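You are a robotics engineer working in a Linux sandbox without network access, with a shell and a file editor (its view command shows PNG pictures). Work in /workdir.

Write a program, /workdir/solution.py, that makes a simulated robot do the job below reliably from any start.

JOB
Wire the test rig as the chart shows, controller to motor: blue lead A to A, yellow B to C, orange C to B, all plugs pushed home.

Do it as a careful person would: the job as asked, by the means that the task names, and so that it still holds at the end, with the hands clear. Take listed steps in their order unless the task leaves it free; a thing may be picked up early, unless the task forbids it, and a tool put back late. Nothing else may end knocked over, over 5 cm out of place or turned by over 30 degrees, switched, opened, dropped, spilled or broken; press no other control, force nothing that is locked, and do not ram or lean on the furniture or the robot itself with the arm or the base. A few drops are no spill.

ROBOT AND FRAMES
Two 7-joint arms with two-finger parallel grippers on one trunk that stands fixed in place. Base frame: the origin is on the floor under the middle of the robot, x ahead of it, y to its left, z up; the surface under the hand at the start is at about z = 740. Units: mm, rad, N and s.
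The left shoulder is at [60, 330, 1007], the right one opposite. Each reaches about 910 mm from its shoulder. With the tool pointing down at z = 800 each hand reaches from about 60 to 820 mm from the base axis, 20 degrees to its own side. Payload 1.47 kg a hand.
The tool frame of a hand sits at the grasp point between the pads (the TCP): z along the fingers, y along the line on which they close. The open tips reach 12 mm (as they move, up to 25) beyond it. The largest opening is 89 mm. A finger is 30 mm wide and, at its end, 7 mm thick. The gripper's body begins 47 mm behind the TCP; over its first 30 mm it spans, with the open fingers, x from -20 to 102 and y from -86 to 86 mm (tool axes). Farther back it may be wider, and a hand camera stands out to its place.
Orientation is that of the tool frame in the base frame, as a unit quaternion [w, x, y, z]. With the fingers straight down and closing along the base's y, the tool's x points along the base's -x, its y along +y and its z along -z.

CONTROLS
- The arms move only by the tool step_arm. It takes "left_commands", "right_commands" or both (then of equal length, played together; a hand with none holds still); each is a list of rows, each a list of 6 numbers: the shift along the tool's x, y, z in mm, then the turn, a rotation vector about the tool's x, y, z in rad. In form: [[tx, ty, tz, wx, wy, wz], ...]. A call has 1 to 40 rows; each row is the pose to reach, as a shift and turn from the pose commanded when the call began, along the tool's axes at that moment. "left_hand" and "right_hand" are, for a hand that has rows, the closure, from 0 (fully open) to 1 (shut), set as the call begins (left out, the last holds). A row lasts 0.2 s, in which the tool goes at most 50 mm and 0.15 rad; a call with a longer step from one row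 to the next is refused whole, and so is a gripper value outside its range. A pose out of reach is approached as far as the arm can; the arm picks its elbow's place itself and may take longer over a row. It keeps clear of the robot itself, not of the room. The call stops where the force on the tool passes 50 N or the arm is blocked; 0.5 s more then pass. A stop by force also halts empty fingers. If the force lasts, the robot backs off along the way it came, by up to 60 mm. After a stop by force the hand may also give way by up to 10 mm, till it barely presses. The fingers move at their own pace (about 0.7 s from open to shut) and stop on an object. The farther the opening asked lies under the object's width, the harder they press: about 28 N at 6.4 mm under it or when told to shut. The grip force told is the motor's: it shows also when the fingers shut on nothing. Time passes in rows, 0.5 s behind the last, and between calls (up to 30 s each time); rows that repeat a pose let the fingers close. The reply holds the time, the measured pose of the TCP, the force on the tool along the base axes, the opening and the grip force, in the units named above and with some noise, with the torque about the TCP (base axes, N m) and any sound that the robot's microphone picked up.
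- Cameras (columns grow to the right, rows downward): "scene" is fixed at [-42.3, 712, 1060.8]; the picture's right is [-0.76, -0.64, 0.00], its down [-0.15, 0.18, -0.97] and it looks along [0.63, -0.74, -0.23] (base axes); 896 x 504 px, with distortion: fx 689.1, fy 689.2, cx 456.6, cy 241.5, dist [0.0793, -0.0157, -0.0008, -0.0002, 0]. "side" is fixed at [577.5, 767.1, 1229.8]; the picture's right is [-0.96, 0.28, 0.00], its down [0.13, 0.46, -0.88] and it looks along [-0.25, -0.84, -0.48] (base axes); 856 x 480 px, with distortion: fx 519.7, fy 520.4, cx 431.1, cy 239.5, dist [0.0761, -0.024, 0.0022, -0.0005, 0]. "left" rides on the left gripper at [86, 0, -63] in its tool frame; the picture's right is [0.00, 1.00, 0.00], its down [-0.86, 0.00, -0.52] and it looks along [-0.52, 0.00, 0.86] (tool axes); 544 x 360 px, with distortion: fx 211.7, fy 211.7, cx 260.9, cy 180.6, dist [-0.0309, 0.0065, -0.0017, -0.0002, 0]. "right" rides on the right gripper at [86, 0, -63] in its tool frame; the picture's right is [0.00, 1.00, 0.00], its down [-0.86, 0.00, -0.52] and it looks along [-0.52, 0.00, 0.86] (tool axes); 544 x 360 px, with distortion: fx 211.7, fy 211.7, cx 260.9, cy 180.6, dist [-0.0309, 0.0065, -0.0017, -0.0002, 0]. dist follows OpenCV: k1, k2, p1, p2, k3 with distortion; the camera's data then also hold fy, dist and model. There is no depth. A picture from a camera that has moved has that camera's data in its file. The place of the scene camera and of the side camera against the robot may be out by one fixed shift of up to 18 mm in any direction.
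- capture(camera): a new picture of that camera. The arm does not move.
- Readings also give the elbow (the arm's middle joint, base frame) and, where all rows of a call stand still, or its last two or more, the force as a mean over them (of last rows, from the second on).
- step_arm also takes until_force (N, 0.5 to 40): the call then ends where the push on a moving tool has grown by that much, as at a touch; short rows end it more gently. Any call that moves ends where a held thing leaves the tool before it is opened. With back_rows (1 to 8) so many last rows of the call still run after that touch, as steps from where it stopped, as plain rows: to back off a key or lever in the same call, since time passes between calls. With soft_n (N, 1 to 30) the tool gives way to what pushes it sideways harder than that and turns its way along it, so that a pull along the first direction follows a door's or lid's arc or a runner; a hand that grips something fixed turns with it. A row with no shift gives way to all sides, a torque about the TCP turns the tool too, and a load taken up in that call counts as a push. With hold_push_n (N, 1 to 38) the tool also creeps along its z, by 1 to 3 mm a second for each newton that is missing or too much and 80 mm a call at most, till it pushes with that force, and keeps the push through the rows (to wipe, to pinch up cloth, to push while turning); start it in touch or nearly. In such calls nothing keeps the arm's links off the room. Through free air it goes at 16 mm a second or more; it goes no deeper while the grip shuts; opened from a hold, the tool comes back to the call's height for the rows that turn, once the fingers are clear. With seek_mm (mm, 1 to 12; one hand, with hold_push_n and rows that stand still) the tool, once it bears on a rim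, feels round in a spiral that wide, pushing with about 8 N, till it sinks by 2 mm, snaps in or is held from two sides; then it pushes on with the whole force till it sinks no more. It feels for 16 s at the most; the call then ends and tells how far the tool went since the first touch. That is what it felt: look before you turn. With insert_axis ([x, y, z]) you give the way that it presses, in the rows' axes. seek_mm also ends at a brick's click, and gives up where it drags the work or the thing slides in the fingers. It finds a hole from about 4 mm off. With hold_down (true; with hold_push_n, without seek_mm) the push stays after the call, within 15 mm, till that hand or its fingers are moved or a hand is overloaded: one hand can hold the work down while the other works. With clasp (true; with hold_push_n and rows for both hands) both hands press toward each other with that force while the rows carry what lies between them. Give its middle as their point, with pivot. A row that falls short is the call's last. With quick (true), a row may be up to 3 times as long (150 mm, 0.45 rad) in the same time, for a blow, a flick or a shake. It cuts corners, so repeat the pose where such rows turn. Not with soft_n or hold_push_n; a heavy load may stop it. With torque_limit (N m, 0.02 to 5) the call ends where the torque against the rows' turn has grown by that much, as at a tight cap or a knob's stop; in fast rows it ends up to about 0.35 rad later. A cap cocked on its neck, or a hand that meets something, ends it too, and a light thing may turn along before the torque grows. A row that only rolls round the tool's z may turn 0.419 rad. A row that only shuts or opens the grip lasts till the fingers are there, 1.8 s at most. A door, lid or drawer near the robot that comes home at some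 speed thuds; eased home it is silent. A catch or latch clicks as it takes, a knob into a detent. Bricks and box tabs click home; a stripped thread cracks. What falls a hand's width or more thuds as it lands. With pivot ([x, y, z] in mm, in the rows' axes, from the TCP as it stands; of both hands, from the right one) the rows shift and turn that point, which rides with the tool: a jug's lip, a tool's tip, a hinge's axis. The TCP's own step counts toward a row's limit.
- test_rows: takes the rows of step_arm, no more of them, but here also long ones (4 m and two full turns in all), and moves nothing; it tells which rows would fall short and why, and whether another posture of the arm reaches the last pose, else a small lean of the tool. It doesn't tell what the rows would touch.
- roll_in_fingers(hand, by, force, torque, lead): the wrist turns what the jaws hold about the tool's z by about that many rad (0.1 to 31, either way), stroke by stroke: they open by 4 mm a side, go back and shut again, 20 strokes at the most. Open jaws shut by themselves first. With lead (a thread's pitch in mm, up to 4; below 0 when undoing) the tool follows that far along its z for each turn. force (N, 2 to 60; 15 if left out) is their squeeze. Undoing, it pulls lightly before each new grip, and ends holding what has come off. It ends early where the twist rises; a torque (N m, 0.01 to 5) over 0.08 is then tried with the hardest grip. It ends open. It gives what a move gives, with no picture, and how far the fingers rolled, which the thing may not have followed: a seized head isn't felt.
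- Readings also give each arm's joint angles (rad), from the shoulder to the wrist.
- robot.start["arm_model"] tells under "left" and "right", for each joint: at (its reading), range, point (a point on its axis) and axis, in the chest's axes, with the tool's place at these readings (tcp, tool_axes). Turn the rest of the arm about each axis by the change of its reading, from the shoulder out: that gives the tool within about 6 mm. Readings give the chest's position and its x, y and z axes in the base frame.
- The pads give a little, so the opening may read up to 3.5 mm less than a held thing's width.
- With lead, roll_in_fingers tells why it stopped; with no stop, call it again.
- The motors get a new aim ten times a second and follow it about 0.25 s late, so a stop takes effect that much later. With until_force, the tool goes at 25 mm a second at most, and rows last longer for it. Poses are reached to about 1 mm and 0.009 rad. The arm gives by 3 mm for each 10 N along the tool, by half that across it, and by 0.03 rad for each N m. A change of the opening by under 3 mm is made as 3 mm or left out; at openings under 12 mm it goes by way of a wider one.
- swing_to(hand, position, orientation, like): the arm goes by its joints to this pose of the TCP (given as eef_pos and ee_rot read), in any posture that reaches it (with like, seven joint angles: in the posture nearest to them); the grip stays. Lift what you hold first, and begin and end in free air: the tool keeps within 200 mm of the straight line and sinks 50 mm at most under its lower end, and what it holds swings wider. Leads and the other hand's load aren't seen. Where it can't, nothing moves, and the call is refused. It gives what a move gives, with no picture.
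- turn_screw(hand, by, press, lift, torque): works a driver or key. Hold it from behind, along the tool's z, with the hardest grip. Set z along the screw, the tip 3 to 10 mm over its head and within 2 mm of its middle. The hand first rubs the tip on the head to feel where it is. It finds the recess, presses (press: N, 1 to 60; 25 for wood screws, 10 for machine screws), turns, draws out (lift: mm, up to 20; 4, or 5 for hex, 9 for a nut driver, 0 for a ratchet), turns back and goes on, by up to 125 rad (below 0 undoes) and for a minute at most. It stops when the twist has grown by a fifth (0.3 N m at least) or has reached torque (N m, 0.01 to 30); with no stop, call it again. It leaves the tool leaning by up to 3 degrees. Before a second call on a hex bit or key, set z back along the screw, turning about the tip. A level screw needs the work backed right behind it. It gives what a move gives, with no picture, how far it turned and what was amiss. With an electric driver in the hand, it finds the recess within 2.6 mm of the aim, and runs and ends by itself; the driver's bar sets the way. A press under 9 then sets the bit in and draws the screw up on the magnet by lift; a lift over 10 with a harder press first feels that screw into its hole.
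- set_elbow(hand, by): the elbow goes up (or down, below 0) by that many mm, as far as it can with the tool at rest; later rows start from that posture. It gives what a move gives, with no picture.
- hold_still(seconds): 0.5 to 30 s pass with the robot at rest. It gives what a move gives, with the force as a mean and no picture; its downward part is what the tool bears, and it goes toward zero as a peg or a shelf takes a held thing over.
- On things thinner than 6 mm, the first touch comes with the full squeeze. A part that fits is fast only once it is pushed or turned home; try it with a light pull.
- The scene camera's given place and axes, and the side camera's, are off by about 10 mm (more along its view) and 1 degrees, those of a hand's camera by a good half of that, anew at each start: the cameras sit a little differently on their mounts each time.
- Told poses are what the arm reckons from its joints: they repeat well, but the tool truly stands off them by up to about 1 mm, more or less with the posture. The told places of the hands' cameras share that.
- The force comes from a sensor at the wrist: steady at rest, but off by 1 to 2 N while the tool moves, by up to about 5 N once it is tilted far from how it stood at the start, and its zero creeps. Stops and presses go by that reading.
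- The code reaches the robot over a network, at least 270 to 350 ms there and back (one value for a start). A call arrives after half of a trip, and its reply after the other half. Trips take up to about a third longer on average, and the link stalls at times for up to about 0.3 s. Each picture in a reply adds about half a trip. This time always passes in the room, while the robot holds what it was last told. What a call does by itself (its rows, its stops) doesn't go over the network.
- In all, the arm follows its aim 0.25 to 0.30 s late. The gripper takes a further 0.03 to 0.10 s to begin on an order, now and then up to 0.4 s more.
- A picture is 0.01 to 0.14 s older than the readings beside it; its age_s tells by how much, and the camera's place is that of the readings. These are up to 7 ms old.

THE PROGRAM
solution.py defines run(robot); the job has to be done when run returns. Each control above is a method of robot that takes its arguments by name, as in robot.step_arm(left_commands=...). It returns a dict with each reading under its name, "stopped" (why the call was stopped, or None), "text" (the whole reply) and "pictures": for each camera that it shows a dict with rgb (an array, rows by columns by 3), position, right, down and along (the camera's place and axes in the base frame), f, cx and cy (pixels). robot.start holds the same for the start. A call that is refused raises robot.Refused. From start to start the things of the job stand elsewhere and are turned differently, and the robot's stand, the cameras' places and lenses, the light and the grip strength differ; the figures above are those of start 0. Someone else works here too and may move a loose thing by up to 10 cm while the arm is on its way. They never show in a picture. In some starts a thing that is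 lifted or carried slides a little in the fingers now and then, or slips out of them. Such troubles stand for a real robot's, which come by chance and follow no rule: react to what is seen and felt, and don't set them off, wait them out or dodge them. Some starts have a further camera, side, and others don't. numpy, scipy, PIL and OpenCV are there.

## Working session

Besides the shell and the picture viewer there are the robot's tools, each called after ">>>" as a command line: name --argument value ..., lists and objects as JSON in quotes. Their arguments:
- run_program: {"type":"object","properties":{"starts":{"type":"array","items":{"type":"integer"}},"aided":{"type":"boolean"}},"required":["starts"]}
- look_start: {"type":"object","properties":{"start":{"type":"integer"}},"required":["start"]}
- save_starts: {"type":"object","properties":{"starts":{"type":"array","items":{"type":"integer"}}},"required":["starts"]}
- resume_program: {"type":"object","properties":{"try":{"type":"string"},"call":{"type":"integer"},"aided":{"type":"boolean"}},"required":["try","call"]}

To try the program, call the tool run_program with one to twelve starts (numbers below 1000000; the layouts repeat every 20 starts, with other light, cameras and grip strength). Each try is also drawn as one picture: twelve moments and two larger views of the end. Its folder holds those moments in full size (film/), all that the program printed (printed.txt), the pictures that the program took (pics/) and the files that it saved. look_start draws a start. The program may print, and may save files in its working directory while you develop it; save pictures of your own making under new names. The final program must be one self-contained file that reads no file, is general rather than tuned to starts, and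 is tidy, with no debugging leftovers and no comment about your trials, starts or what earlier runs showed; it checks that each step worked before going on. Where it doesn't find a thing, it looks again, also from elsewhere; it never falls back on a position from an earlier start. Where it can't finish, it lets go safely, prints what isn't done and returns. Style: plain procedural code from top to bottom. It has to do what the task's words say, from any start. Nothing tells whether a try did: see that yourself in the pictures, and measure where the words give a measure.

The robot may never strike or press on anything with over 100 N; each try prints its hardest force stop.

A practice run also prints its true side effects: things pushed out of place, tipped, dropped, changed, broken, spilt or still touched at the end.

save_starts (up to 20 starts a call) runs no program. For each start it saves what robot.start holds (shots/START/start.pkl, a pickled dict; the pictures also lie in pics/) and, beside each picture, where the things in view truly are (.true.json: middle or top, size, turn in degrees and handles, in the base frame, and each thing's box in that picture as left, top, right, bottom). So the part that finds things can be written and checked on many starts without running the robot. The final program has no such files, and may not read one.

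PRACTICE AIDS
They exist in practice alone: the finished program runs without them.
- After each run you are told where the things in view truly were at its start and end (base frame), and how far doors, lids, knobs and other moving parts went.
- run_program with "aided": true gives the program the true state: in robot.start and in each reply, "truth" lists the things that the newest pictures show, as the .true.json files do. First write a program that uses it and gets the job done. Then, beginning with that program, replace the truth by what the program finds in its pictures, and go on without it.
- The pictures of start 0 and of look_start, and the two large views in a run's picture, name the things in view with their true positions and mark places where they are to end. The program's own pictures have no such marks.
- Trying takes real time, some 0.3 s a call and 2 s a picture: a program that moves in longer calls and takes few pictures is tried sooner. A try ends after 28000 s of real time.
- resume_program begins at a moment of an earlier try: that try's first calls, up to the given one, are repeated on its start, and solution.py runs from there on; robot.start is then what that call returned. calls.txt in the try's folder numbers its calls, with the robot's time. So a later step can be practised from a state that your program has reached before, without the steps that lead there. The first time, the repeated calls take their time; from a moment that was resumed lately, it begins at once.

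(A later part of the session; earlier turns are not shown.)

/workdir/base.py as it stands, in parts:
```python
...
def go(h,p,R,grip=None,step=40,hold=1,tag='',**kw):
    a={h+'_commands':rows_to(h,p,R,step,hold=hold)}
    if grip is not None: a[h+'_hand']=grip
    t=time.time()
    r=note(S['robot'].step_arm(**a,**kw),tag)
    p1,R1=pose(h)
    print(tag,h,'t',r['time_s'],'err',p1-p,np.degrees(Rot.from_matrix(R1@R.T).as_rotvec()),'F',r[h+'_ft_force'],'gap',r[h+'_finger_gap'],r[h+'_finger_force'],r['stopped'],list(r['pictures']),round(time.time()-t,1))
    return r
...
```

View /workdir/runs/002_start0/film.png

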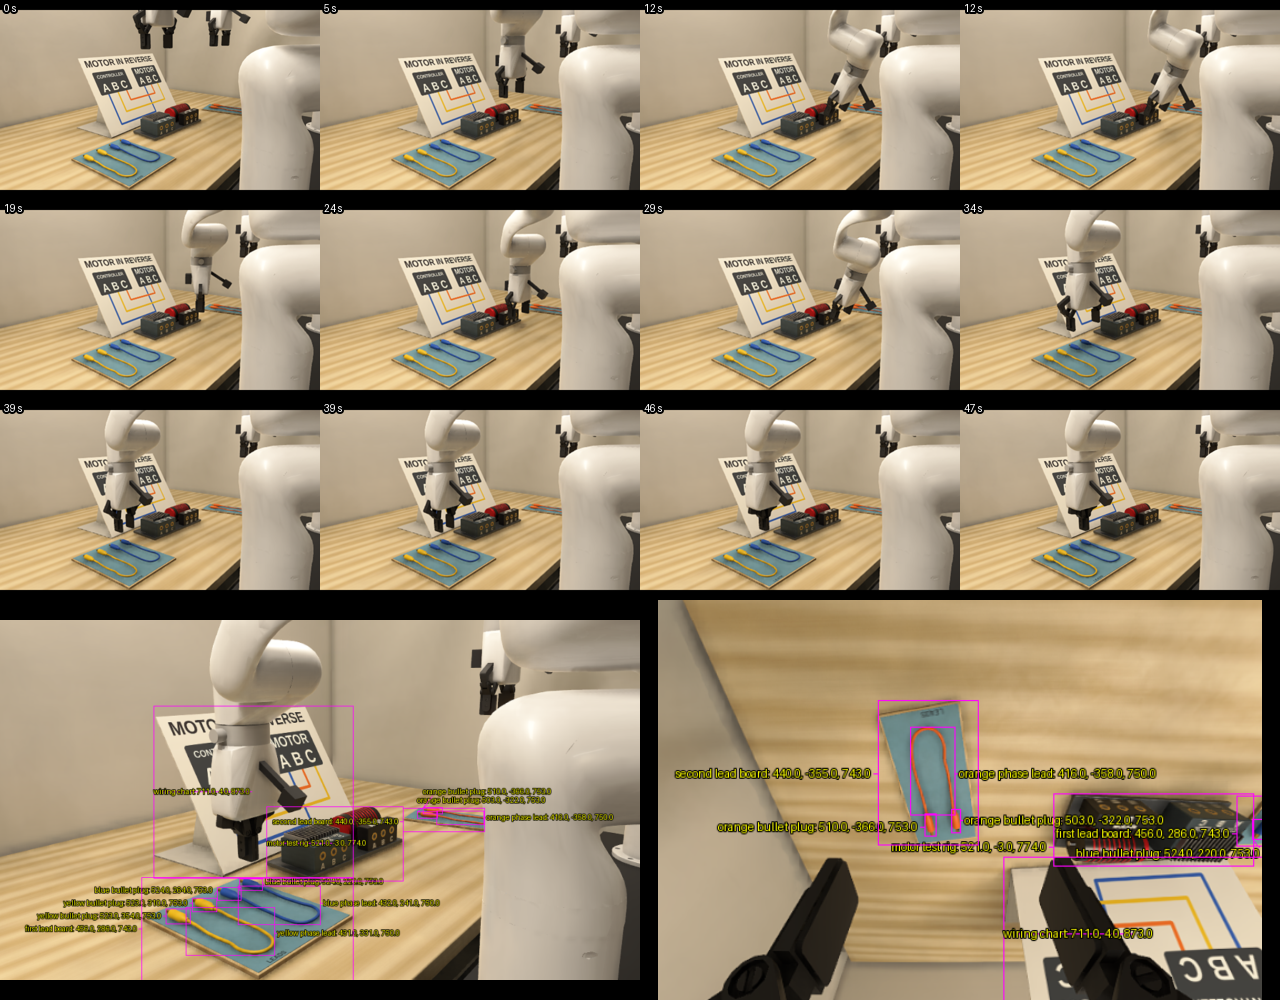

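```bash
cd /workdir; cat > geo.py <<'E'
import numpy as np, cv2, pickle, json, glob
from scipy.spatial.transform import Rotation as Rot
np.set_printoptions(precision=2,suppress=True,linewidth=200)
def cam(p):
    return np.array(p['position'],float), np.array([p['right'],p['down'],p['along']],float).T
def K(p): return np.array([[p['f'],0,p['cx']],[0,p['fy'],p['cy']],[0,0,1.]])
def proj(p,X):
    c,R=cam(p); Y=(np.asarray(X,float).reshape(-1,3)-c)@R
    x=Y[:,0]/Y[:,2];y=Y[:,1]/Y[:,2];r=x*x+y*y
    k1,k2,p1,p2,k3=p['dist']; g=1+k1*r+k2*r*r
    u=(x*g+2*p1*x*y+p2*(r+2*x*x))*p['f']+p['cx']; v=(y*g+p1*(r+2*y*y)+2*p2*x*y)*p['fy']+p['cy']
    bad=(Y[:,2]<1)|(r>4)
    u[bad]=-1e4
    return np.c_[u,v]
def ortho(p,z,x0,x1,y0,y1,s):
    xs=np.arange(x1,x0,-s); ys=np.arange(y1,y0,-s)
    X,Y=np.meshgrid(xs,ys,indexing='ij')
    uv=proj(p,np.c_[X.ravel(),Y.ravel(),np.full(X.size,z)]).reshape(*X.shape,2).astype(np.float32)
    return cv2.remap(p['rgb'],uv[...,0],uv[...,1],cv2.INTER_LINEAR)
def ray(p,uv):
    n=cv2.undistortPoints(np.asarray(uv,float).reshape(-1,1,2),K(p),np.array(p['dist'],float)).reshape(-1,2)
    c,R=cam(p); return c,np.c_[n,np.ones(len(n))]@R.T
def start(i): return pickle.load(open(f'shots/{i}/start.pkl','rb'))
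def grid(ims,cols):
    ims=list(ims)
    h=max(i.shape[0] for i in ims);w=max(i.shape[1] for i in ims)
    ims=[np.pad(i,((0,h-i.shape[0]),(0,w-i.shape[1]),(0,0))) for i in ims]
    while len(ims)%cols: ims.append(np.zeros_like(ims[0]))
    return np.vstack([np.hstack(ims[i:i+cols]) for i in range(0,len(ims),cols)])
def save(f,rgb): cv2.imwrite(f,np.ascontiguousarray(rgb[...,::-1]))
E
python3 - <<'E'
from geo import *
ims=[]
for i in range(20):
    s=start(i)
    a=ortho(s['pictures']['right'],740,100,1200,-900,0,4); b=ortho(s['pictures']['left'],740,100,1200,0,900,4)
    im=np.hstack([b,a]).copy()
    for y in (-700,-600,-500,500,600,700): cv2.line(im,((900-y)//4,0),((900-y)//4,275),(255,0,0) if abs(y)==600 else (0,255,0),1)
    cv2.putText(im,str(i),(5,20),0,.7,(255,0,0),2)
    ims.append(im)
    print(i,s['right_elbow'],s['left_elbow'],s['right_joint angles'],s['left_joint angles'])
save('v/a.png',grid(ims,4))
L=pickle.load(open('runs/002_start0/log.pkl','rb'))
P=[r['pictures']['left']['rgb'] for t,r in L[1:] if r['pictures']]
save('v/b.png',grid(P,4))
E
```

```text
0 [80.8, -452.8, 1277.2] [51.1, 354.0, 1304.0] [1.422, -0.536, -0.834, 2.101, -0.391, 1.429, -2.423] [0.695, -0.248, -0.243, 2.042, -0.061, 1.342, -2.669]
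1 [50.1, -351.8, 1304.2] [-1.2, 419.9, 1284.0] [0.817, -0.251, -0.145, 1.92, -0.037, 1.471, -2.461] [0.784, -0.531, -0.4, 2.075, -0.199, 1.56, -2.705]
2 [80.0, -458.1, 1275.1] [63.9, 403.9, 1294.9] [1.415, -0.552, -0.838, 2.135, -0.407, 1.41, -2.416] [1.121, -0.351, -0.749, 1.944, -0.237, 1.459, -2.717]
3 [76.0, -345.0, 1304.1] [31.2, 370.0, 1301.1] [0.929, -0.169, -0.428, 2.103, -0.075, 1.194, -2.608] [0.665, -0.333, -0.253, 2.035, -0.086, 1.429, -2.705]
4 [87.9, -421.9, 1289.2] [32.1, 423.1, 1289.0] [1.442, -0.417, -0.86, 2.072, -0.319, 1.361, -2.447] [1.066, -0.487, -0.4, 2.068, -0.183, 1.529, -2.424]
5 [75.8, -327.0, 1304.1] [87.0, 473.1, 1267.1] [0.644, -0.124, -0.14, 2.044, -0.017, 1.22, -2.628] [1.485, -0.613, -0.84, 2.047, -0.443, 1.536, -2.379]
6 [80.9, -446.1, 1279.9] [73.0, 394.0, 1297.2] [1.422, -0.511, -0.81, 2.014, -0.365, 1.503, -2.435] [1.229, -0.326, -0.7, 2.077, -0.215, 1.321, -2.534]
7 [46.0, -360.0, 1303.0] [83.1, 226.0, 1284.9] [0.841, -0.283, -0.176, 2.033, -0.049, 1.388, -2.463] [-1.374, -0.44, 0.946, 1.904, 0.354, 1.508, 2.642]
8 [87.9, -311.9, 1302.9] [18.9, 495.9, 1250.0] [0.468, -0.065, 0.073, 1.927, 0.005, 1.279, -2.601] [1.143, -0.747, -0.646, 2.206, -0.422, 1.576, -2.503]
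9 [118.0, -457.1, 1270.0] [7.9, 386.0, 1294.9] [1.644, -0.536, -1.147, 2.094, -0.503, 1.319, -2.45] [0.637, -0.424, -0.272, 2.136, -0.112, 1.414, -2.737]
10 [68.0, -472.1, 1268.0] [16.0, 382.1, 1297.0] [1.365, -0.611, -0.78, 2.112, -0.417, 1.497, -2.426] [0.656, -0.394, -0.281, 2.194, -0.11, 1.328, -2.719]
11 [82.0, -450.1, 1278.9] [41.2, 404.9, 1294.1] [1.428, -0.52, -0.834, 2.086, -0.382, 1.436, -2.423] [1.068, -0.419, -0.394, 2.077, -0.159, 1.456, -2.419]
12 [129.9, -504.0, 1238.9] [41.0, 361.9, 1302.0] [1.707, -0.756, -1.038, 2.077, -0.634, 1.522, -2.288] [0.682, -0.288, -0.248, 2.042, -0.073, 1.379, -2.686]
13 [75.9, -346.0, 1304.0] [83.0, 418.1, 1289.8] [0.937, -0.173, -0.433, 2.08, -0.077, 1.22, -2.604] [1.333, -0.379, -0.96, 2.091, -0.319, 1.29, -2.641]
14 [126.0, -499.1, 1243.1] [48.1, 362.1, 1303.1] [1.696, -0.737, -1.011, 2.032, -0.604, 1.56, -2.311] [0.876, -0.283, -0.208, 2.058, -0.059, 1.361, -2.452]
15 [82.1, -442.9, 1281.0] [37.1, 366.1, 1301.9] [1.428, -0.499, -0.813, 1.997, -0.356, 1.508, -2.436] [0.681, -0.307, -0.264, 2.138, -0.082, 1.3, -2.69]
16 [81.9, -448.1, 1279.1] [88.0, 415.0, 1291.0] [1.414, -0.51, -0.862, 2.18, -0.391, 1.33, -2.424] [1.382, -0.368, -0.986, 2.126, -0.323, 1.241, -2.604]
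17 [84.1, -439.9, 1283.0] [86.0, 475.9, 1264.9] [1.438, -0.487, -0.826, 2.005, -0.354, 1.485, -2.436] [1.44, -0.592, -1.031, 2.101, -0.508, 1.396, -2.55]
18 [42.1, -382.8, 1299.0] [66.9, 411.9, 1293.1] [0.963, -0.353, -0.302, 2.073, -0.103, 1.405, -2.445] [1.223, -0.391, -0.714, 2.155, -0.265, 1.297, -2.52]
19 [81.9, -450.1, 1278.9] [16.0, 380.0, 1296.8] [1.428, -0.522, -0.833, 2.084, -0.382, 1.436, -2.421] [0.646, -0.393, -0.267, 2.101, -0.103, 1.422, -2.726]
```

View /workdir/v/a.png

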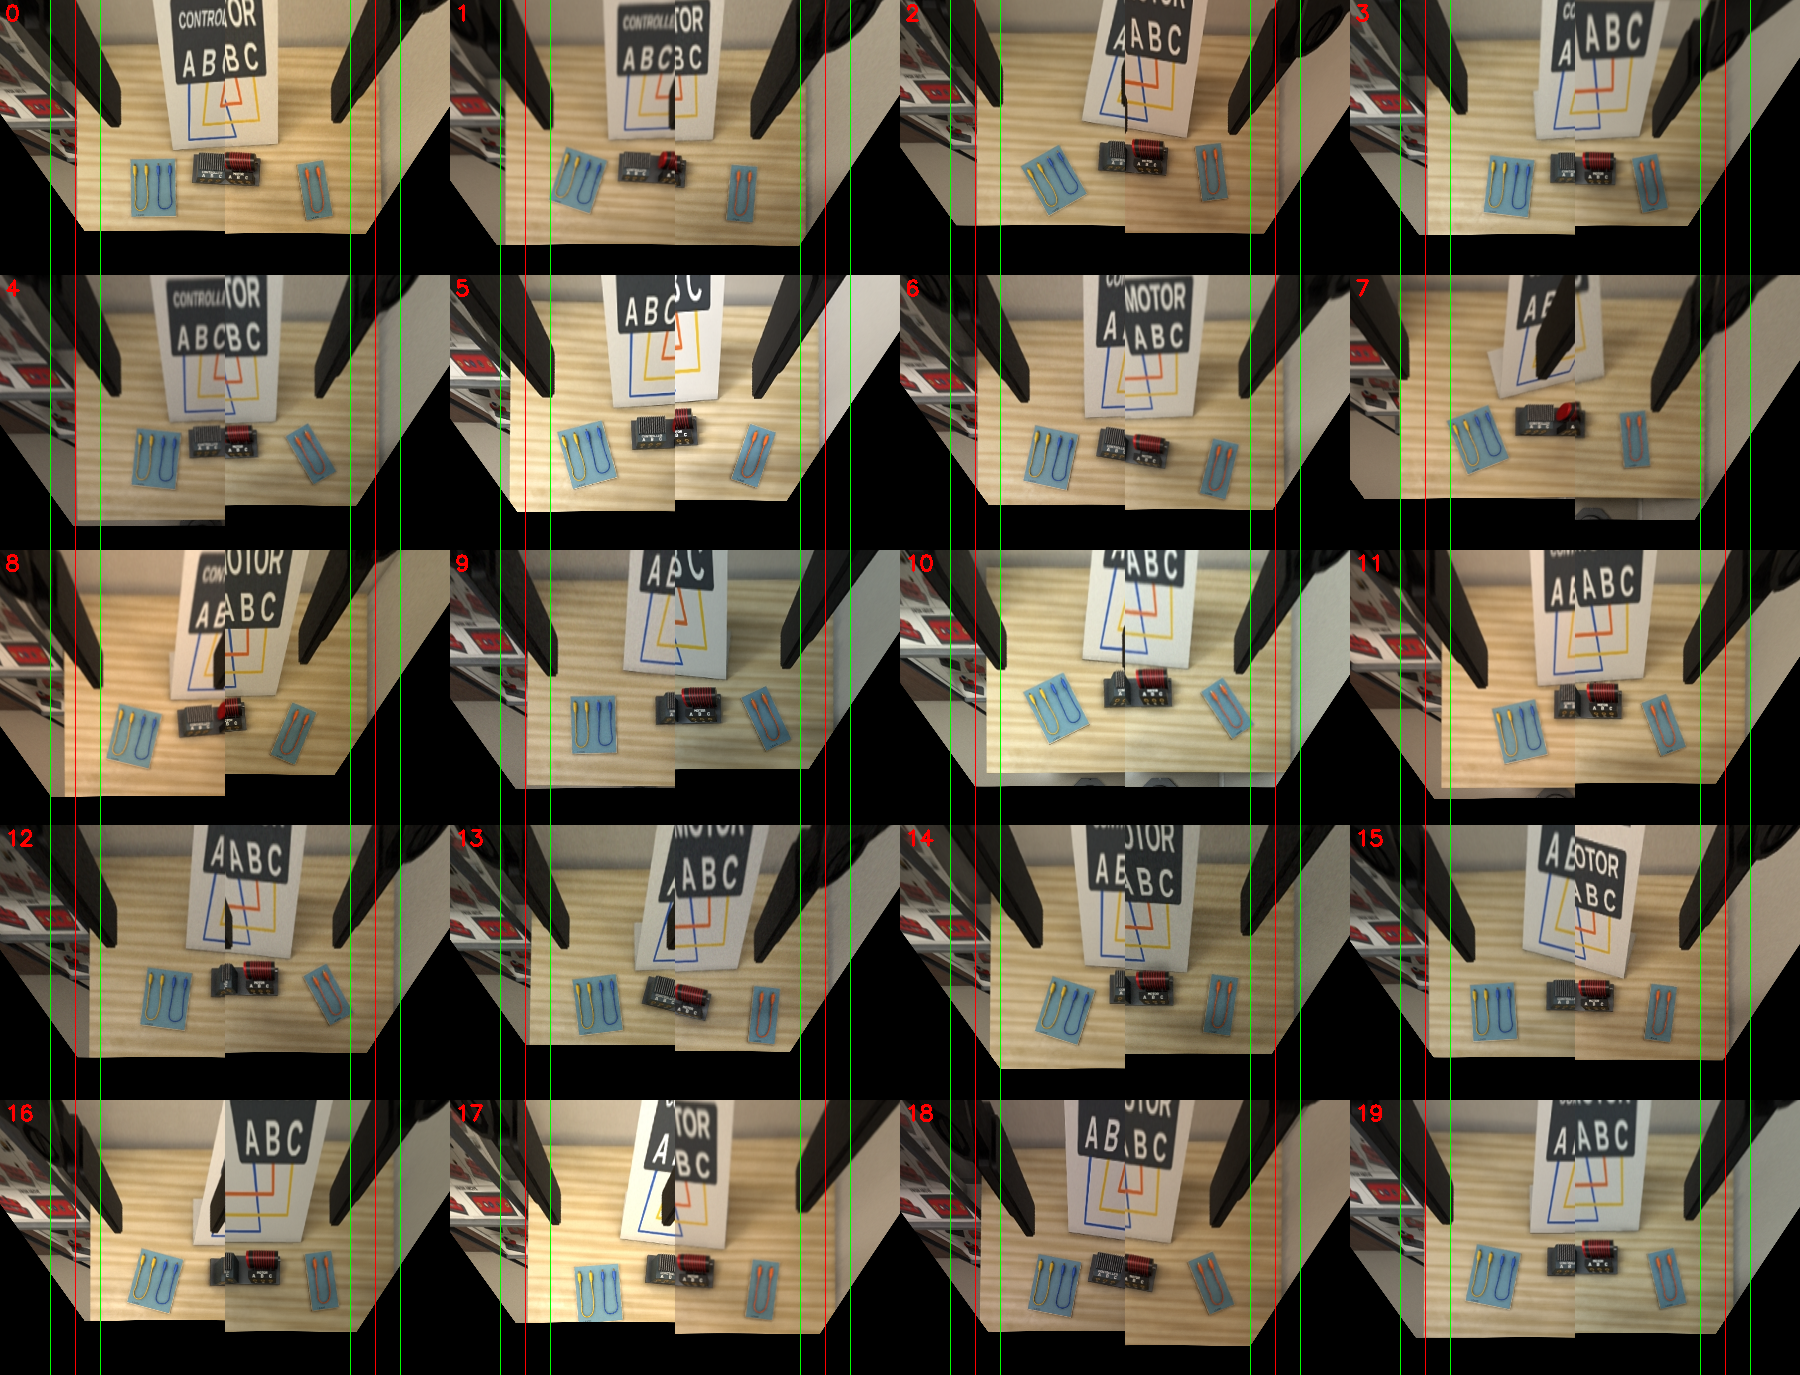

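View /workdir/v/b.png

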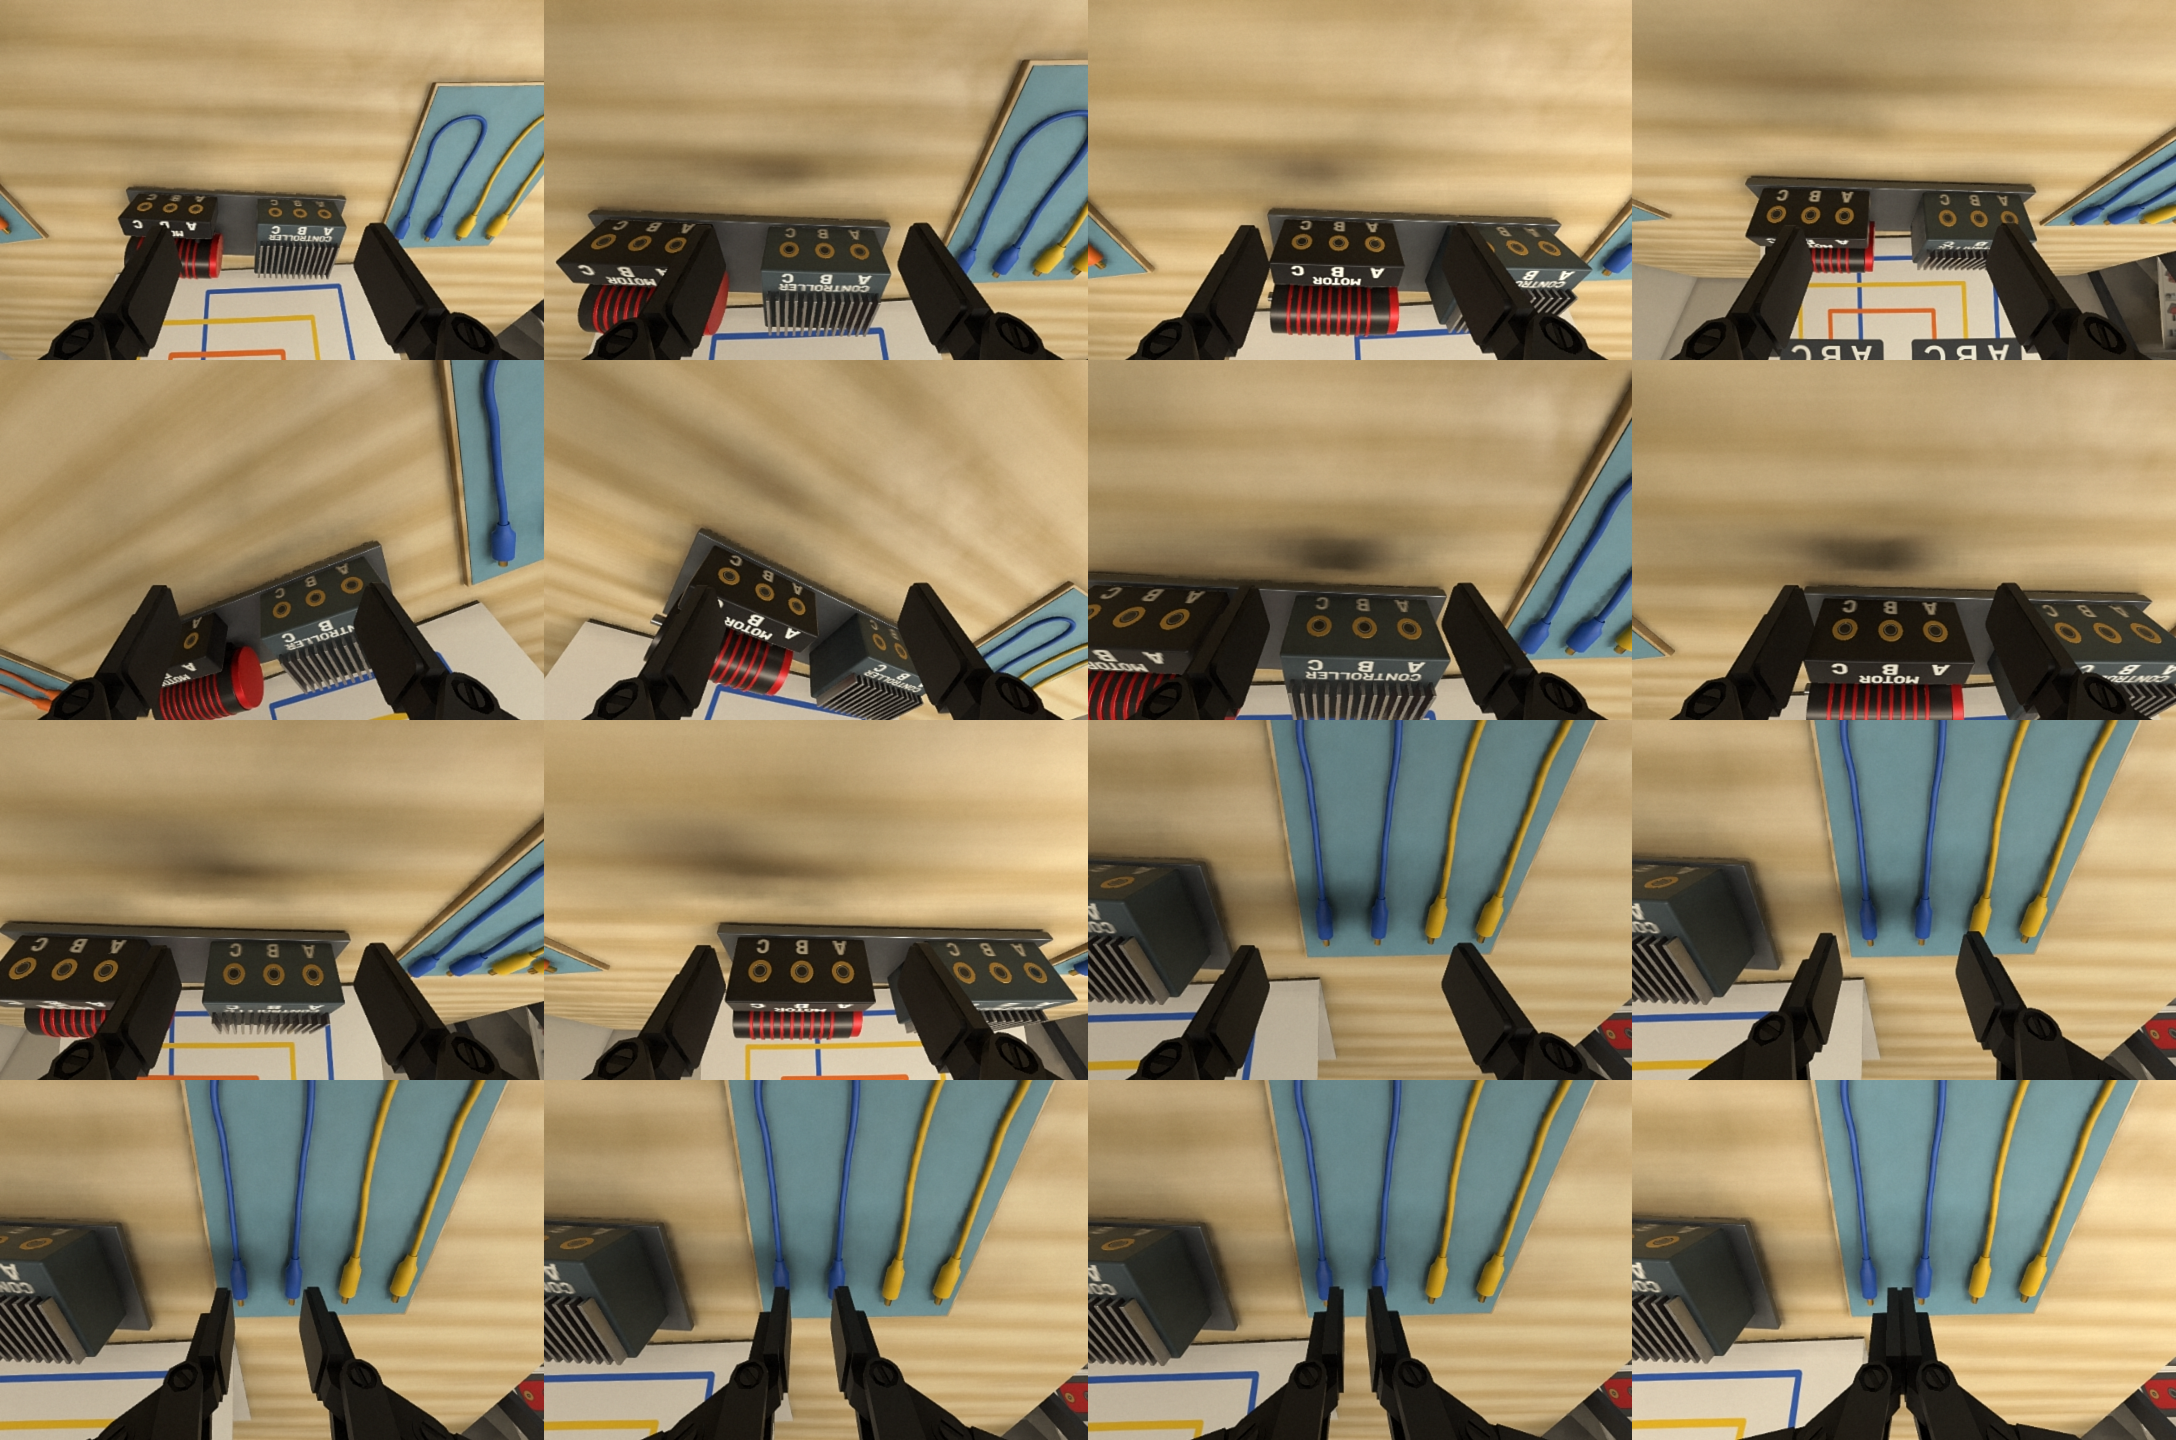

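```bash
cd /workdir; python3 - <<'E'
from geo import *
L=pickle.load(open('runs/002_start0/log.pkl','rb'))
P=[r['pictures']['left'] for t,r in L[1:] if r['pictures']]
a=cv2.resize(P[6]['rgb'][215:360,180:380],None,fx=5,fy=5,interpolation=cv2.INTER_CUBIC)
b=cv2.resize(P[9]['rgb'][190:335,160:360],None,fx=5,fy=5,interpolation=cv2.INTER_CUBIC)
c=cv2.resize(P[10]['rgb'][130:275,210:410],None,fx=5,fy=5,interpolation=cv2.INTER_CUBIC)
d=cv2.resize(P[14]['rgb'][180:325,170:370],None,fx=5,fy=5,interpolation=cv2.INTER_CUBIC)
save('v/a.png',grid([a,b,c,d],2))
print([ (t['name'],t.get('foot_top_z')) for i in range(20) for t in json.load(open(f'shots/{i}/pics/000_left.true.json'))['things'] if 'rig' in t['name']])
print(L[3][1]['truth'])
print([p['age_s'] for p in P])
E
```

```text
[('motor test rig', [740.0, 808.0]), ('motor test rig', [740.0, 808.0]), ('motor test rig', [740.0, 808.0]), ('motor test rig', [740.0, 808.0]), ('motor test rig', [740.0, 808.0]), ('motor test rig', [740.0, 808.0]), ('motor test rig', [740.0, 808.0]), ('motor test rig', [740.0, 808.0]), ('motor test rig', [740.0, 808.0]), ('motor test rig', [740.0, 808.0]), ('motor test rig', [740.0, 808.0]), ('motor test rig', [740.0, 808.0]), ('motor test rig', [740.0, 808.0]), ('motor test rig', [740.0, 808.0]), ('motor test rig', [740.0, 808.0]), ('motor test rig', [740.0, 808.0]), ('motor test rig', [740.0, 808.0]), ('motor test rig', [740.0, 808.0]), ('motor test rig', [740.0, 808.0]), ('motor test rig', [740.0, 808.0])]
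[{'name': 'blue phase lead', 'centre': [432.0, 241.0, 750.0], 'corners': [[377.0, 257.0, 749.0], [382.0, 221.0, 749.0], [503.0, 219.0, 753.0], [502.0, 264.0, 753.0]], 'top_z': 753.0}, {'name': 'blue bullet plug', 'centre': [524.0, 264.0, 753.0], 'size': [12.0, 12.0, 47.0], 'yaw': -90.0, 'tilt': 90, 'foot_top_z': [747.0, 759.0]}, {'name': 'blue bullet plug', 'centre': [524.0, 220.0, 753.0], 'size': [12.0, 12.0, 47.0], 'yaw': -89.0, 'tilt': 90, 'foot_top_z': [747.0, 759.0]}, {'name': 'yellow phase lead', 'centre': [431.0, 331.0, 750.0], 'corners': [[374.0, 349.0, 749.0], [375.0, 318.0, 749.0], [502.0, 309.0, 753.0], [501.0, 354.0, 753.0]], 'top_z': 753.0}, {'name': 'yellow bullet plug', 'centre': [523.0, 354.0, 753.0], 'size': [12.0, 12.0, 47.0], 'yaw': -90.0, 'tilt': 90, 'foot_top_z': [747.0, 759.0]}, {'name': 'yellow bullet plug', 'centre': [523.0, 310.0, 753.0], 'size': [12.0, 12.0, 47.0], 'yaw': -89.0, 'tilt': 90, 'foot_top_z': [747.0, 759.0]}, {'name': 'orange phase lead', 'centre': [416.0, -358.0, 750.0], 'corners': [[356.0, -349.0, 749.0], [362.0, -379.0, 749.0], [489.0, -369.0, 753.0], [482.0, -326.0, 753.0]], 'top_z': 753.0}, {'name': 'orange bullet plug', 'centre': [503.0, -322.0, 753.0], 'size': [12.0, 12.0, 47.0], 'yaw': -81.0, 'tilt': 90, 'foot_top_z': [747.0, 759.0]}, {'name': 'orange bullet plug', 'centre': [510.0, -366.0, 753.0], 'size': [12.0, 12.0, 47.0], 'yaw': -81.0, 'tilt': 90, 'foot_top_z': [747.0, 759.0]}, {'name': 'motor test rig', 'centre': [521.0, -3.0, 774.0], 'size': [270.0, 110.0, 68.0], 'yaw': -94.0, 'tilt': 0, 'foot_top_z': [740.0, 808.0]}, {'name': 'second lead board', 'centre': [440.0, -355.0, 743.0], 'size': [110.0, 230.0, 7.0], 'yaw': -81.0, 'tilt': 0, 'foot_top_z': [740.0, 747.0]}, {'name': 'first lead board', 'centre': [456.0, 286.0, 743.0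], 'size': [180.0, 230.0, 7.0], 'yaw': -89.0, 'tilt': 0, 'foot_top_z': [740.0, 747.0]}, {'name': 'wiring chart', 'centre': [711.0, 4.0, 873.0], 'size': [420.0, 193.0, 265.0], 'yaw': -87.0, 'tilt': 0, 'foot_top_z': [740.0, 1005.0]}]
[0.022, 0.05, 0.046, 0.026, 0.028, 0.025, 0.032, 0.026, 0.039, 0.019, 0.038, 0.021, 0.031, 0.027, 0.05, 0.02]
```

View /workdir/v/a.png

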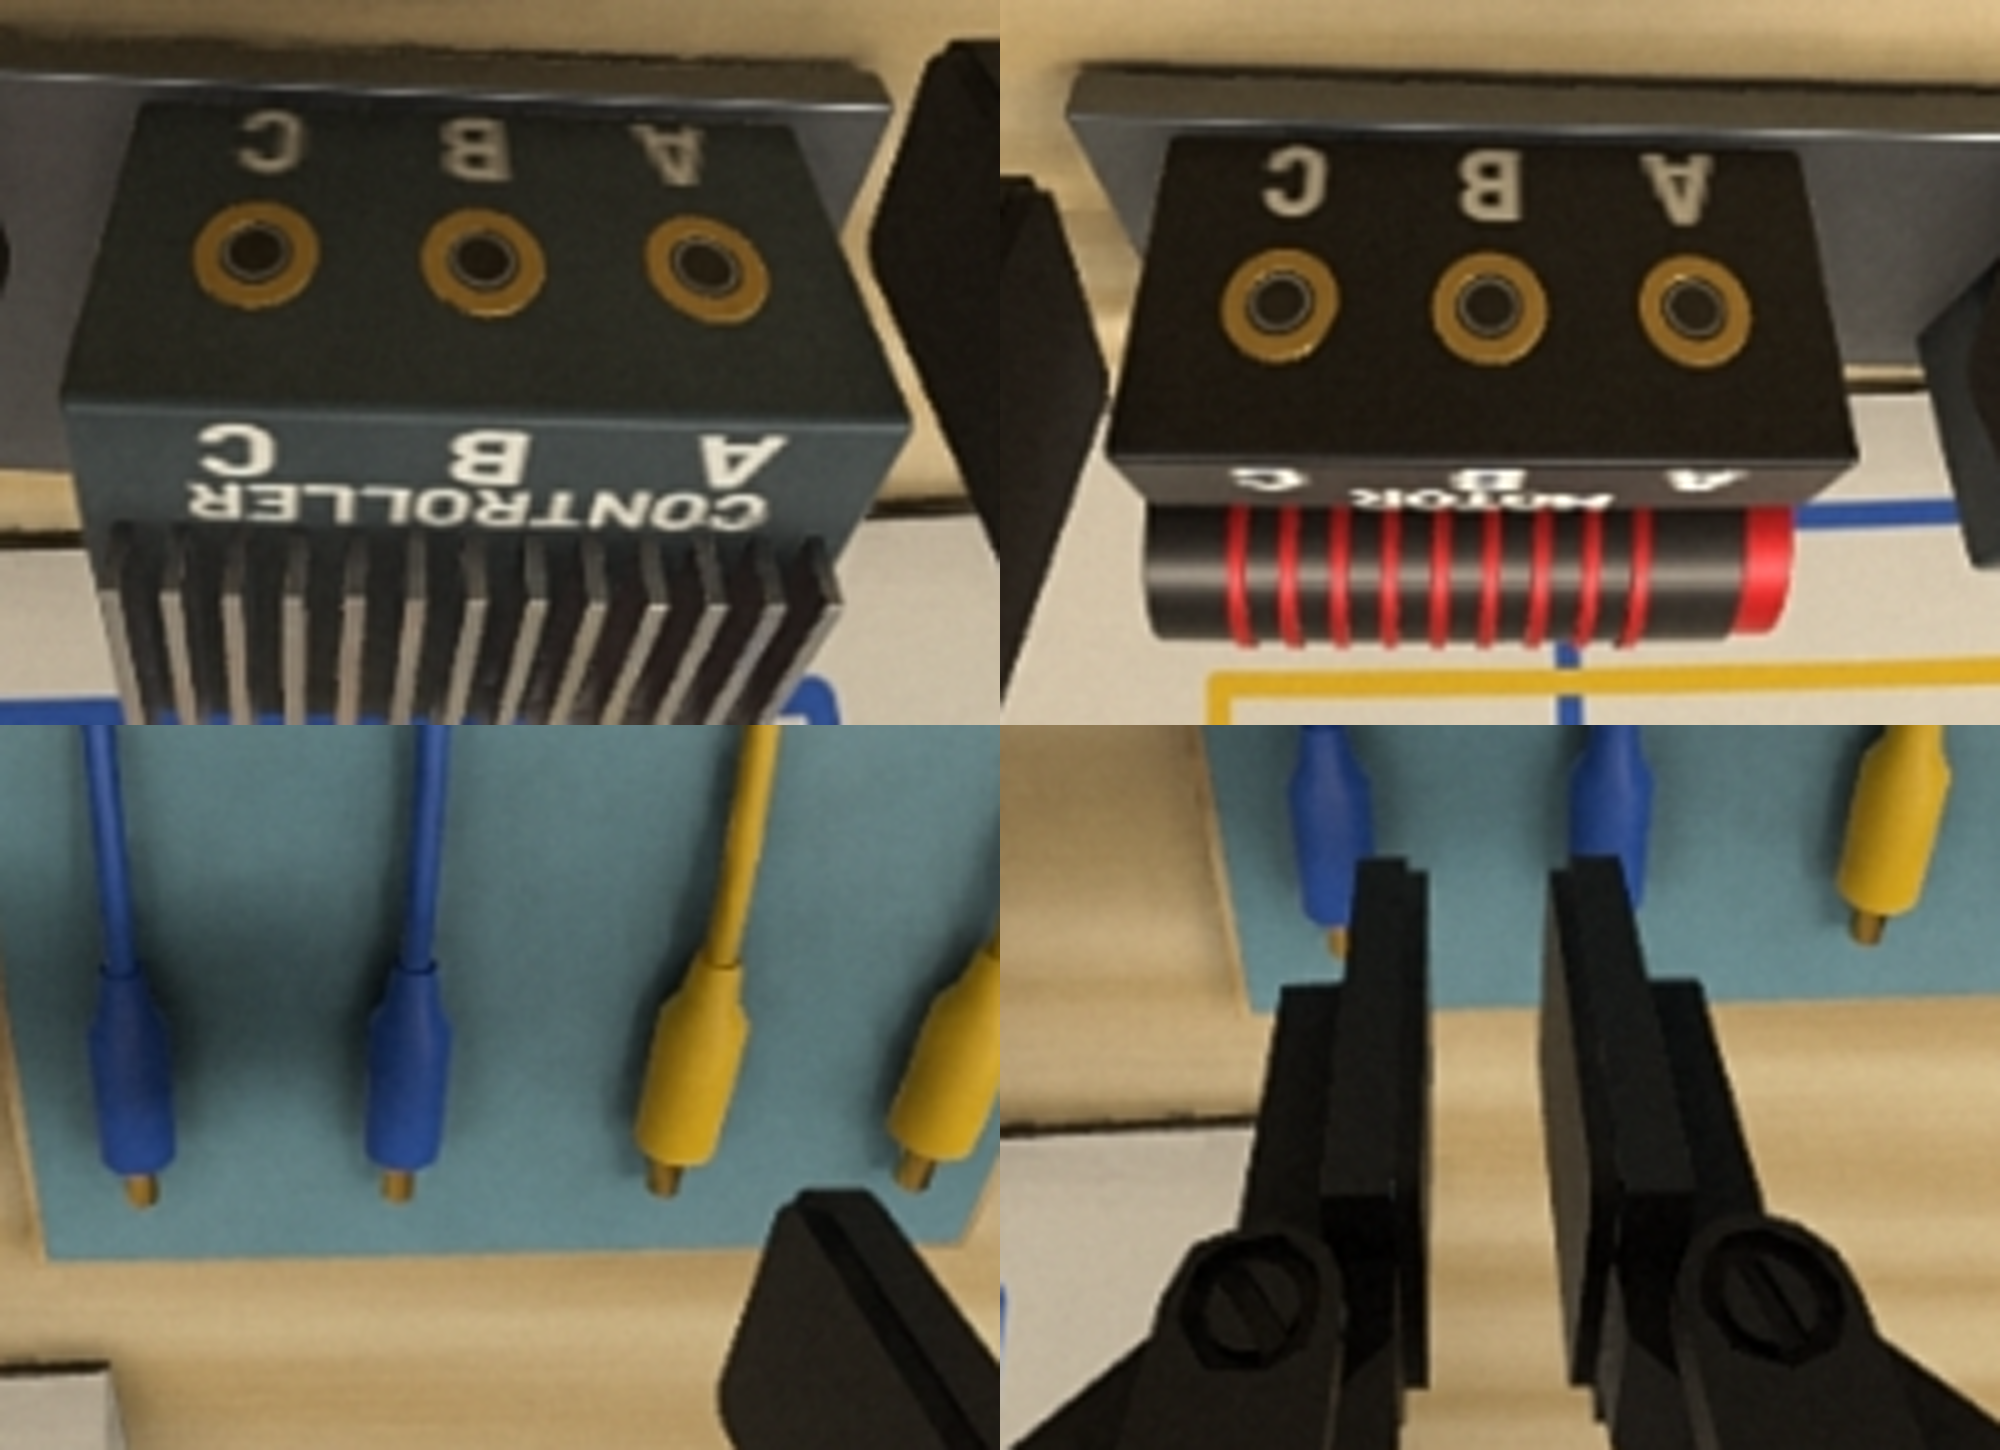

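```bash
cd /workdir; cat > ba0.py <<'E'
from geo import *
from scipy.optimize import least_squares
from scipy import ndimage as ni
L=pickle.load(open('runs/002_start0/log.pkl','rb'))
P=[r['pictures']['left'] for t,r in L[1:] if r['pictures']][:10]
def rings(p):
    im=cv2.resize(p['rgb'],None,fx=4,fy=4,interpolation=cv2.INTER_CUBIC).astype(np.float32)
    g=im[...,0]-im[...,2]
    m=(g>42).astype(np.uint8)
    cs,h=cv2.findContours(m,cv2.RETR_CCOMP,cv2.CHAIN_APPROX_NONE)
    out=[]
    for c,hh in zip(cs,h[0]):
        if hh[3]<0 and hh[2]>=0 and 500<cv2.contourArea(c)<12000:
            e=cv2.fitEllipse(c)
            if abs(np.pi/4*e[1][0]*e[1][1]/cv2.contourArea(c)-1)<.03: out.append(((e[0][0]+.5)/4-.5,(e[0][1]+.5)/4-.5,e[1][0]/4,e[1][1]/4))
    return np.array(out)
a=np.radians(-4); ex=np.array([np.cos(a),np.sin(a),0]); ey=np.array([-np.sin(a),np.cos(a),0])
X0=np.array([np.array([521,-3,776])-38*ex+y*ey for y in (91,65,39,-39,-65,-91)])
obs=[]
for i,p in enumerate(P):
    r=rings(p); uv=proj(p,X0)
    for q in r:
        d=np.linalg.norm(uv-q[:2],axis=1); k=d.argmin()
        print(i,k,q,q[:2]-uv[k])
        if d[k]<25: obs.append((i,k,q[:2]))
def adj(p,m):
    c,R=cam(p); q=dict(p); q['position']=c+R@m[:3]; R=R@Rot.from_rotvec(m[3:6]).as_matrix()
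    q['right'],q['down'],q['along']=R.T; q['f']=p['f']*(1+m[6]); q['fy']=p['fy']*(1+m[6]); return q
for fw in (1e4,1):
  def res(x):
    Q=[adj(p,x[18:]) for p in P]
    return np.r_[np.concatenate([proj(Q[i],x[:18].reshape(6,3)[k])[0]-uv for i,k,uv in obs]),fw*x[-1]]
  s=least_squares(res,np.r_[X0.ravel(),np.zeros(7)],loss='soft_l1',f_scale=.5,x_scale='jac')
  X=s.x[:18].reshape(6,3); print(X,s.x[18:21],np.degrees(s.x[21:24]),s.x[24],s.fun.std())
  print((X-[521,-3,740])@np.c_[ex,ey,[0,0,1]]); print(np.linalg.norm(np.diff(X,axis=0),axis=1))
print(s.fun)
E
python3 ba0.py
```

```text
0 0 [324.1  213.51   9.14  14.59] [ 13.29 -12.02]
0 1 [299.59 212.65   9.51  14.61] [ 10.26 -11.82]
0 2 [274.86 211.71   9.69  14.26] [  7.23 -11.65]
0 3 [195.28 208.53  10.11  15.39] [ -6.33 -11.24]
0 4 [169.84 207.33   9.81  15.69] [ -9.59 -11.16]
0 5 [144.24 206.12   9.18  16.32] [-12.98 -11.06]
1 0 [315.18 251.14  14.89  20.61] [ 18.12 -13.32]
1 1 [280.29 250.21  15.63  20.04] [ 13.1  -12.99]
1 2 [244.8  249.1   15.93  19.84] [  7.83 -12.71]
1 3 [131.01 244.53  13.92  22.93] [-14.23 -12.39]
1 5 [ 95.26 242.84  13.15  25.16] [ 11.26 -10.38]
1 5 [ 58.99 241.18  12.33  27.19] [-25.01 -12.04]
2 0 [460.94 247.85  11.14  26.14] [ 28.31 -14.42]
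2 0 [428.79 247.24  12.12  24.97] [ -3.83 -15.03]
2 3 [286.44 243.67  16.11  21.19] [ -0.45 -13.34]
2 4 [250.28 242.56  16.35  20.68] [ -5.9  -13.06]
2 5 [213.52 241.26  15.98  21.22] [-11.62 -12.85]
3 0 [346.61 218.22  15.43  19.63] [-7.72 -8.79]
3 2 [315.17 217.71  16.34  19.17] [13.32 -7.95]
3 3 [212.02 215.49  17.52  19.86] [-7.35 -7.63]
3 4 [178.16 214.71  17.12  20.62] [-12.99  -7.42]
3 5 [143.95 213.84  16.6   21.31] [-18.76  -7.24]
4 4 [190.63 280.16  10.49  19.44] [  7.75 -12.27]
4 2 [281.36 249.36  14.93  19.45] [  1.25 -13.2 ]
4 1 [315.09 237.58  16.11  20.51] [  6.4  -15.95]
4 0 [351.51 224.72  16.54  22.34] [ 12.35 -19.06]
5 0 [356.35 290.67   8.33  19.72] [  4.53 -13.37]
5 1 [334.95 281.45   9.42  19.95] [  1.05 -15.11]
5 3 [252.52 245.78  14.08  21.  ] [  6.94 -13.31]
5 4 [220.29 231.56  15.63  21.51] [  1.9  -15.77]
5 5 [184.6  215.7   16.6   23.05] [ -4.15 -18.68]
6 0 [320.83 268.48  19.31  26.43] [ 24.19 -13.8 ]
6 1 [276.13 267.15  20.94  24.94] [ 16.67 -13.48]
6 2 [230.7  265.57  20.87  24.84] [  8.84 -13.18]
6 4 [ 86.28 258.85  16.99  32.65] [ 15.83 -10.61]
6 5 [ 40.4  256.57  15.93  35.73] [  7.78 -10.38]
7 0 [513.19 272.51  12.57  35.59] [ 39.8  -15.42]
7 0 [474.94 272.44  14.05  33.08] [  1.56 -15.49]
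7 1 [435.45 272.24  15.34  31.18] [ -5.12 -15.13]
7 3 [302.92 270.97  20.59  26.31] [  2.28 -13.35]
7 4 [258.18 270.18  21.9   24.86] [ -5.38 -12.94]
7 5 [212.43 268.96  21.22  25.88] [-13.46 -12.72]
8 0 [312.42 254.41  19.78  23.34] [21.01 -6.94]
8 1 [273.4  254.02  21.12  22.45] [14.28 -6.57]
8 2 [233.56 253.42  21.45  22.53] [ 7.28 -6.26]
8 4 [105.23 250.37  19.13  27.65] [13.17 -4.41]
8 5 [ 63.93 249.06  18.18  29.37] [ 5.84 -4.29]
8 5 [ 22.19 247.88  17.43  31.61] [-35.91  -5.46]
9 0 [490.85 252.15  14.49  28.19] [38.48 -8.92]
9 0 [455.92 252.22  15.83  27.55] [ 3.55 -8.84]
9 1 [419.88 252.18  17.06  26.76] [-2.97 -8.61]
9 3 [298.51 251.67  21.62  24.44] [ 2.3  -7.25]
9 4 [257.47 251.21  22.97  23.73] [-5.09 -6.92]
9 5 [215.52 250.56  22.42  24.47] [-12.8   -6.65]
[[ 483.99  109.03  786.16]
 [ 483.74   75.77  785.13]
 [ 478.01   42.97  787.34]
 [ 458.05  -44.33  796.59]
 [ 476.12  -70.85  783.43]
 [ 474.16 -106.29  783.07]] [ -2.78 -11.61 -20.68] [-5.23  0.52  0.2 ] 3.8578167082304384e-07 4.14507225544872
[[ -44.73  109.17   46.16]
 [ -42.66   75.98   45.13]
 [ -46.09   42.85   47.34]
 [ -59.91  -45.62   56.59]
 [ -40.04  -70.82   43.43]
 [ -39.52 -106.3    43.07]]
[33.27 33.38 90.02 34.69 35.49]
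[[ 484.24  106.65  789.27]
 [ 484.48   74.04  787.99]
 [ 478.67   41.55  790.14]
 [ 459.77  -44.59  799.13]
 [ 477.07  -72.44  786.23]
 [ 474.93 -107.63  785.84]] [ -5.26 -12.91 -35.89] [-6.    0.75  0.19] 0.08426816433984338 4.082872629328798
[[ -44.32  106.82   49.27]
 [ -41.81   74.31   47.99]
 [ -45.33   41.49   50.14]
 [ -58.18  -45.76   59.13]
 [ -38.98  -72.33   46.23]
 [ -38.66 -107.59   45.84]]
[32.64 33.08 88.65 35.23 35.26]
[  0.07  -0.56  -1.97  -0.09  -3.33  -1.11   0.53  -4.03   7.7    0.39   4.07   0.13  -0.3    0.26  -0.41   0.59  -0.06   0.12   8.57  -0.02 -12.46  -0.08  10.81   1.36  -1.91  -0.28   1.45   1.43
  -0.31   1.11  20.09   2.61  -9.88   2.67   3.24   8.21  13.16   1.54  11.5    1.23  -5.08  -1.78  -0.4   -0.16   0.96   1.46   0.54   2.58   3.97  -1.13   3.63   0.26   3.33  -0.12  -1.64   3.08
  -3.87   3.45  -0.18   0.26   2.74   0.23  -0.19   0.26  -0.07  -0.07  -0.61  -0.85   0.04  -0.65  -4.88   0.04   0.02  -1.35   0.79  -1.58  -1.95  -0.96  -0.01  -1.63   2.23  -0.22  -1.49  -2.59
  -1.76  -2.79  -0.22  -0.09   0.22  -0.67  -4.94   7.5   -0.12  -1.94   0.44  -2.31   0.08]
```

```bash
cd /workdir; sed -i 's/\[521,-3,776\])-38\*ex+y\*ey for y in (91,65,39,-39,-65,-91)/[521,-3,776])-45*ex+y*ey for y in (100,70,40,-40,-70,-100)/; s/print(i,k,q,q\[:2\]-uv\[k\])/print(k,end="")/' ba0.py; python3 ba0.py
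```

```text
012345012345013451234532100234501234001345012345001345[[ 473.95   99.93  778.31]
 [ 473.78   71.78  777.29]
 [ 469.94   43.76  778.83]
 [ 464.71  -44.11  778.71]
 [ 463.19  -72.07  778.59]
 [ 461.67 -100.14  778.46]] [-4.37  2.8   4.94] [-0.36  0.61  0.31] -2.1423769296364615e-07 6.593213101117217
[[ -54.11   99.4    38.31]
 [ -52.32   71.3    37.29]
 [ -54.2    43.09   38.83]
 [ -53.29  -44.94   38.71]
 [ -52.86  -72.94   38.59]
 [ -52.41 -101.04   38.46]]
[28.17 28.32 88.03 28.01 28.11]
[[ 473.94   99.95  778.33]
 [ 473.79   71.79  777.29]
 [ 469.88   43.78  778.87]
 [ 464.71  -44.12  778.7 ]
 [ 463.2   -72.09  778.57]
 [ 461.67 -100.16  778.46]] [-4.41  2.9   5.42] [-0.32  0.63  0.31] -0.0037151405009506686 6.578957087659904
[[ -54.13   99.42   38.33]
 [ -52.31   71.31   37.29]
 [ -54.26   43.1    38.87]
 [ -53.29  -44.94   38.7 ]
 [ -52.84  -72.95   38.57]
 [ -52.41 -101.06   38.46]]
[28.18 28.32 88.05 28.01 28.11]
[-0.32 -0.15 -0.63  0.27 -0.3  -0.35 -0.19 -0.48 -0.26 -0.36 -0.27 -0.28  0.41  0.16  0.08  0.4   0.29  0.11  0.35  0.16 -0.09  0.23 -0.11  0.21 -1.14 -0.22 -2.64  0.08  0.3  -0.21  0.27 -0.25  0.3
 -0.24 -1.42 -0.28 -0.    0.37  0.15  0.29  0.24  0.14  0.32  0.02 -0.04 -0.24 -0.22 -0.    0.46  0.28 -0.02  0.17 18.12  7.62 -0.29 -0.19  0.05  0.    0.02  0.12 -0.17  0.13  0.   -0.34 -0.08 -0.15
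  0.2  -0.16  0.07 -0.05  0.16 -0.1  -2.68  0.15 35.56  0.21 34.41  0.26 -0.24  0.06 -0.1  -0.01  0.11  0.04 -0.01 -0.17 -0.12 -0.86  0.08  0.25 -0.09  0.07 -0.01  0.05 -0.01 -0.09 -2.43 -0.03 32.49
 -0.11 31.57 -0.65 -0.4   0.24 -0.31  0.09 -0.23 -0.04 -0.  ]
```

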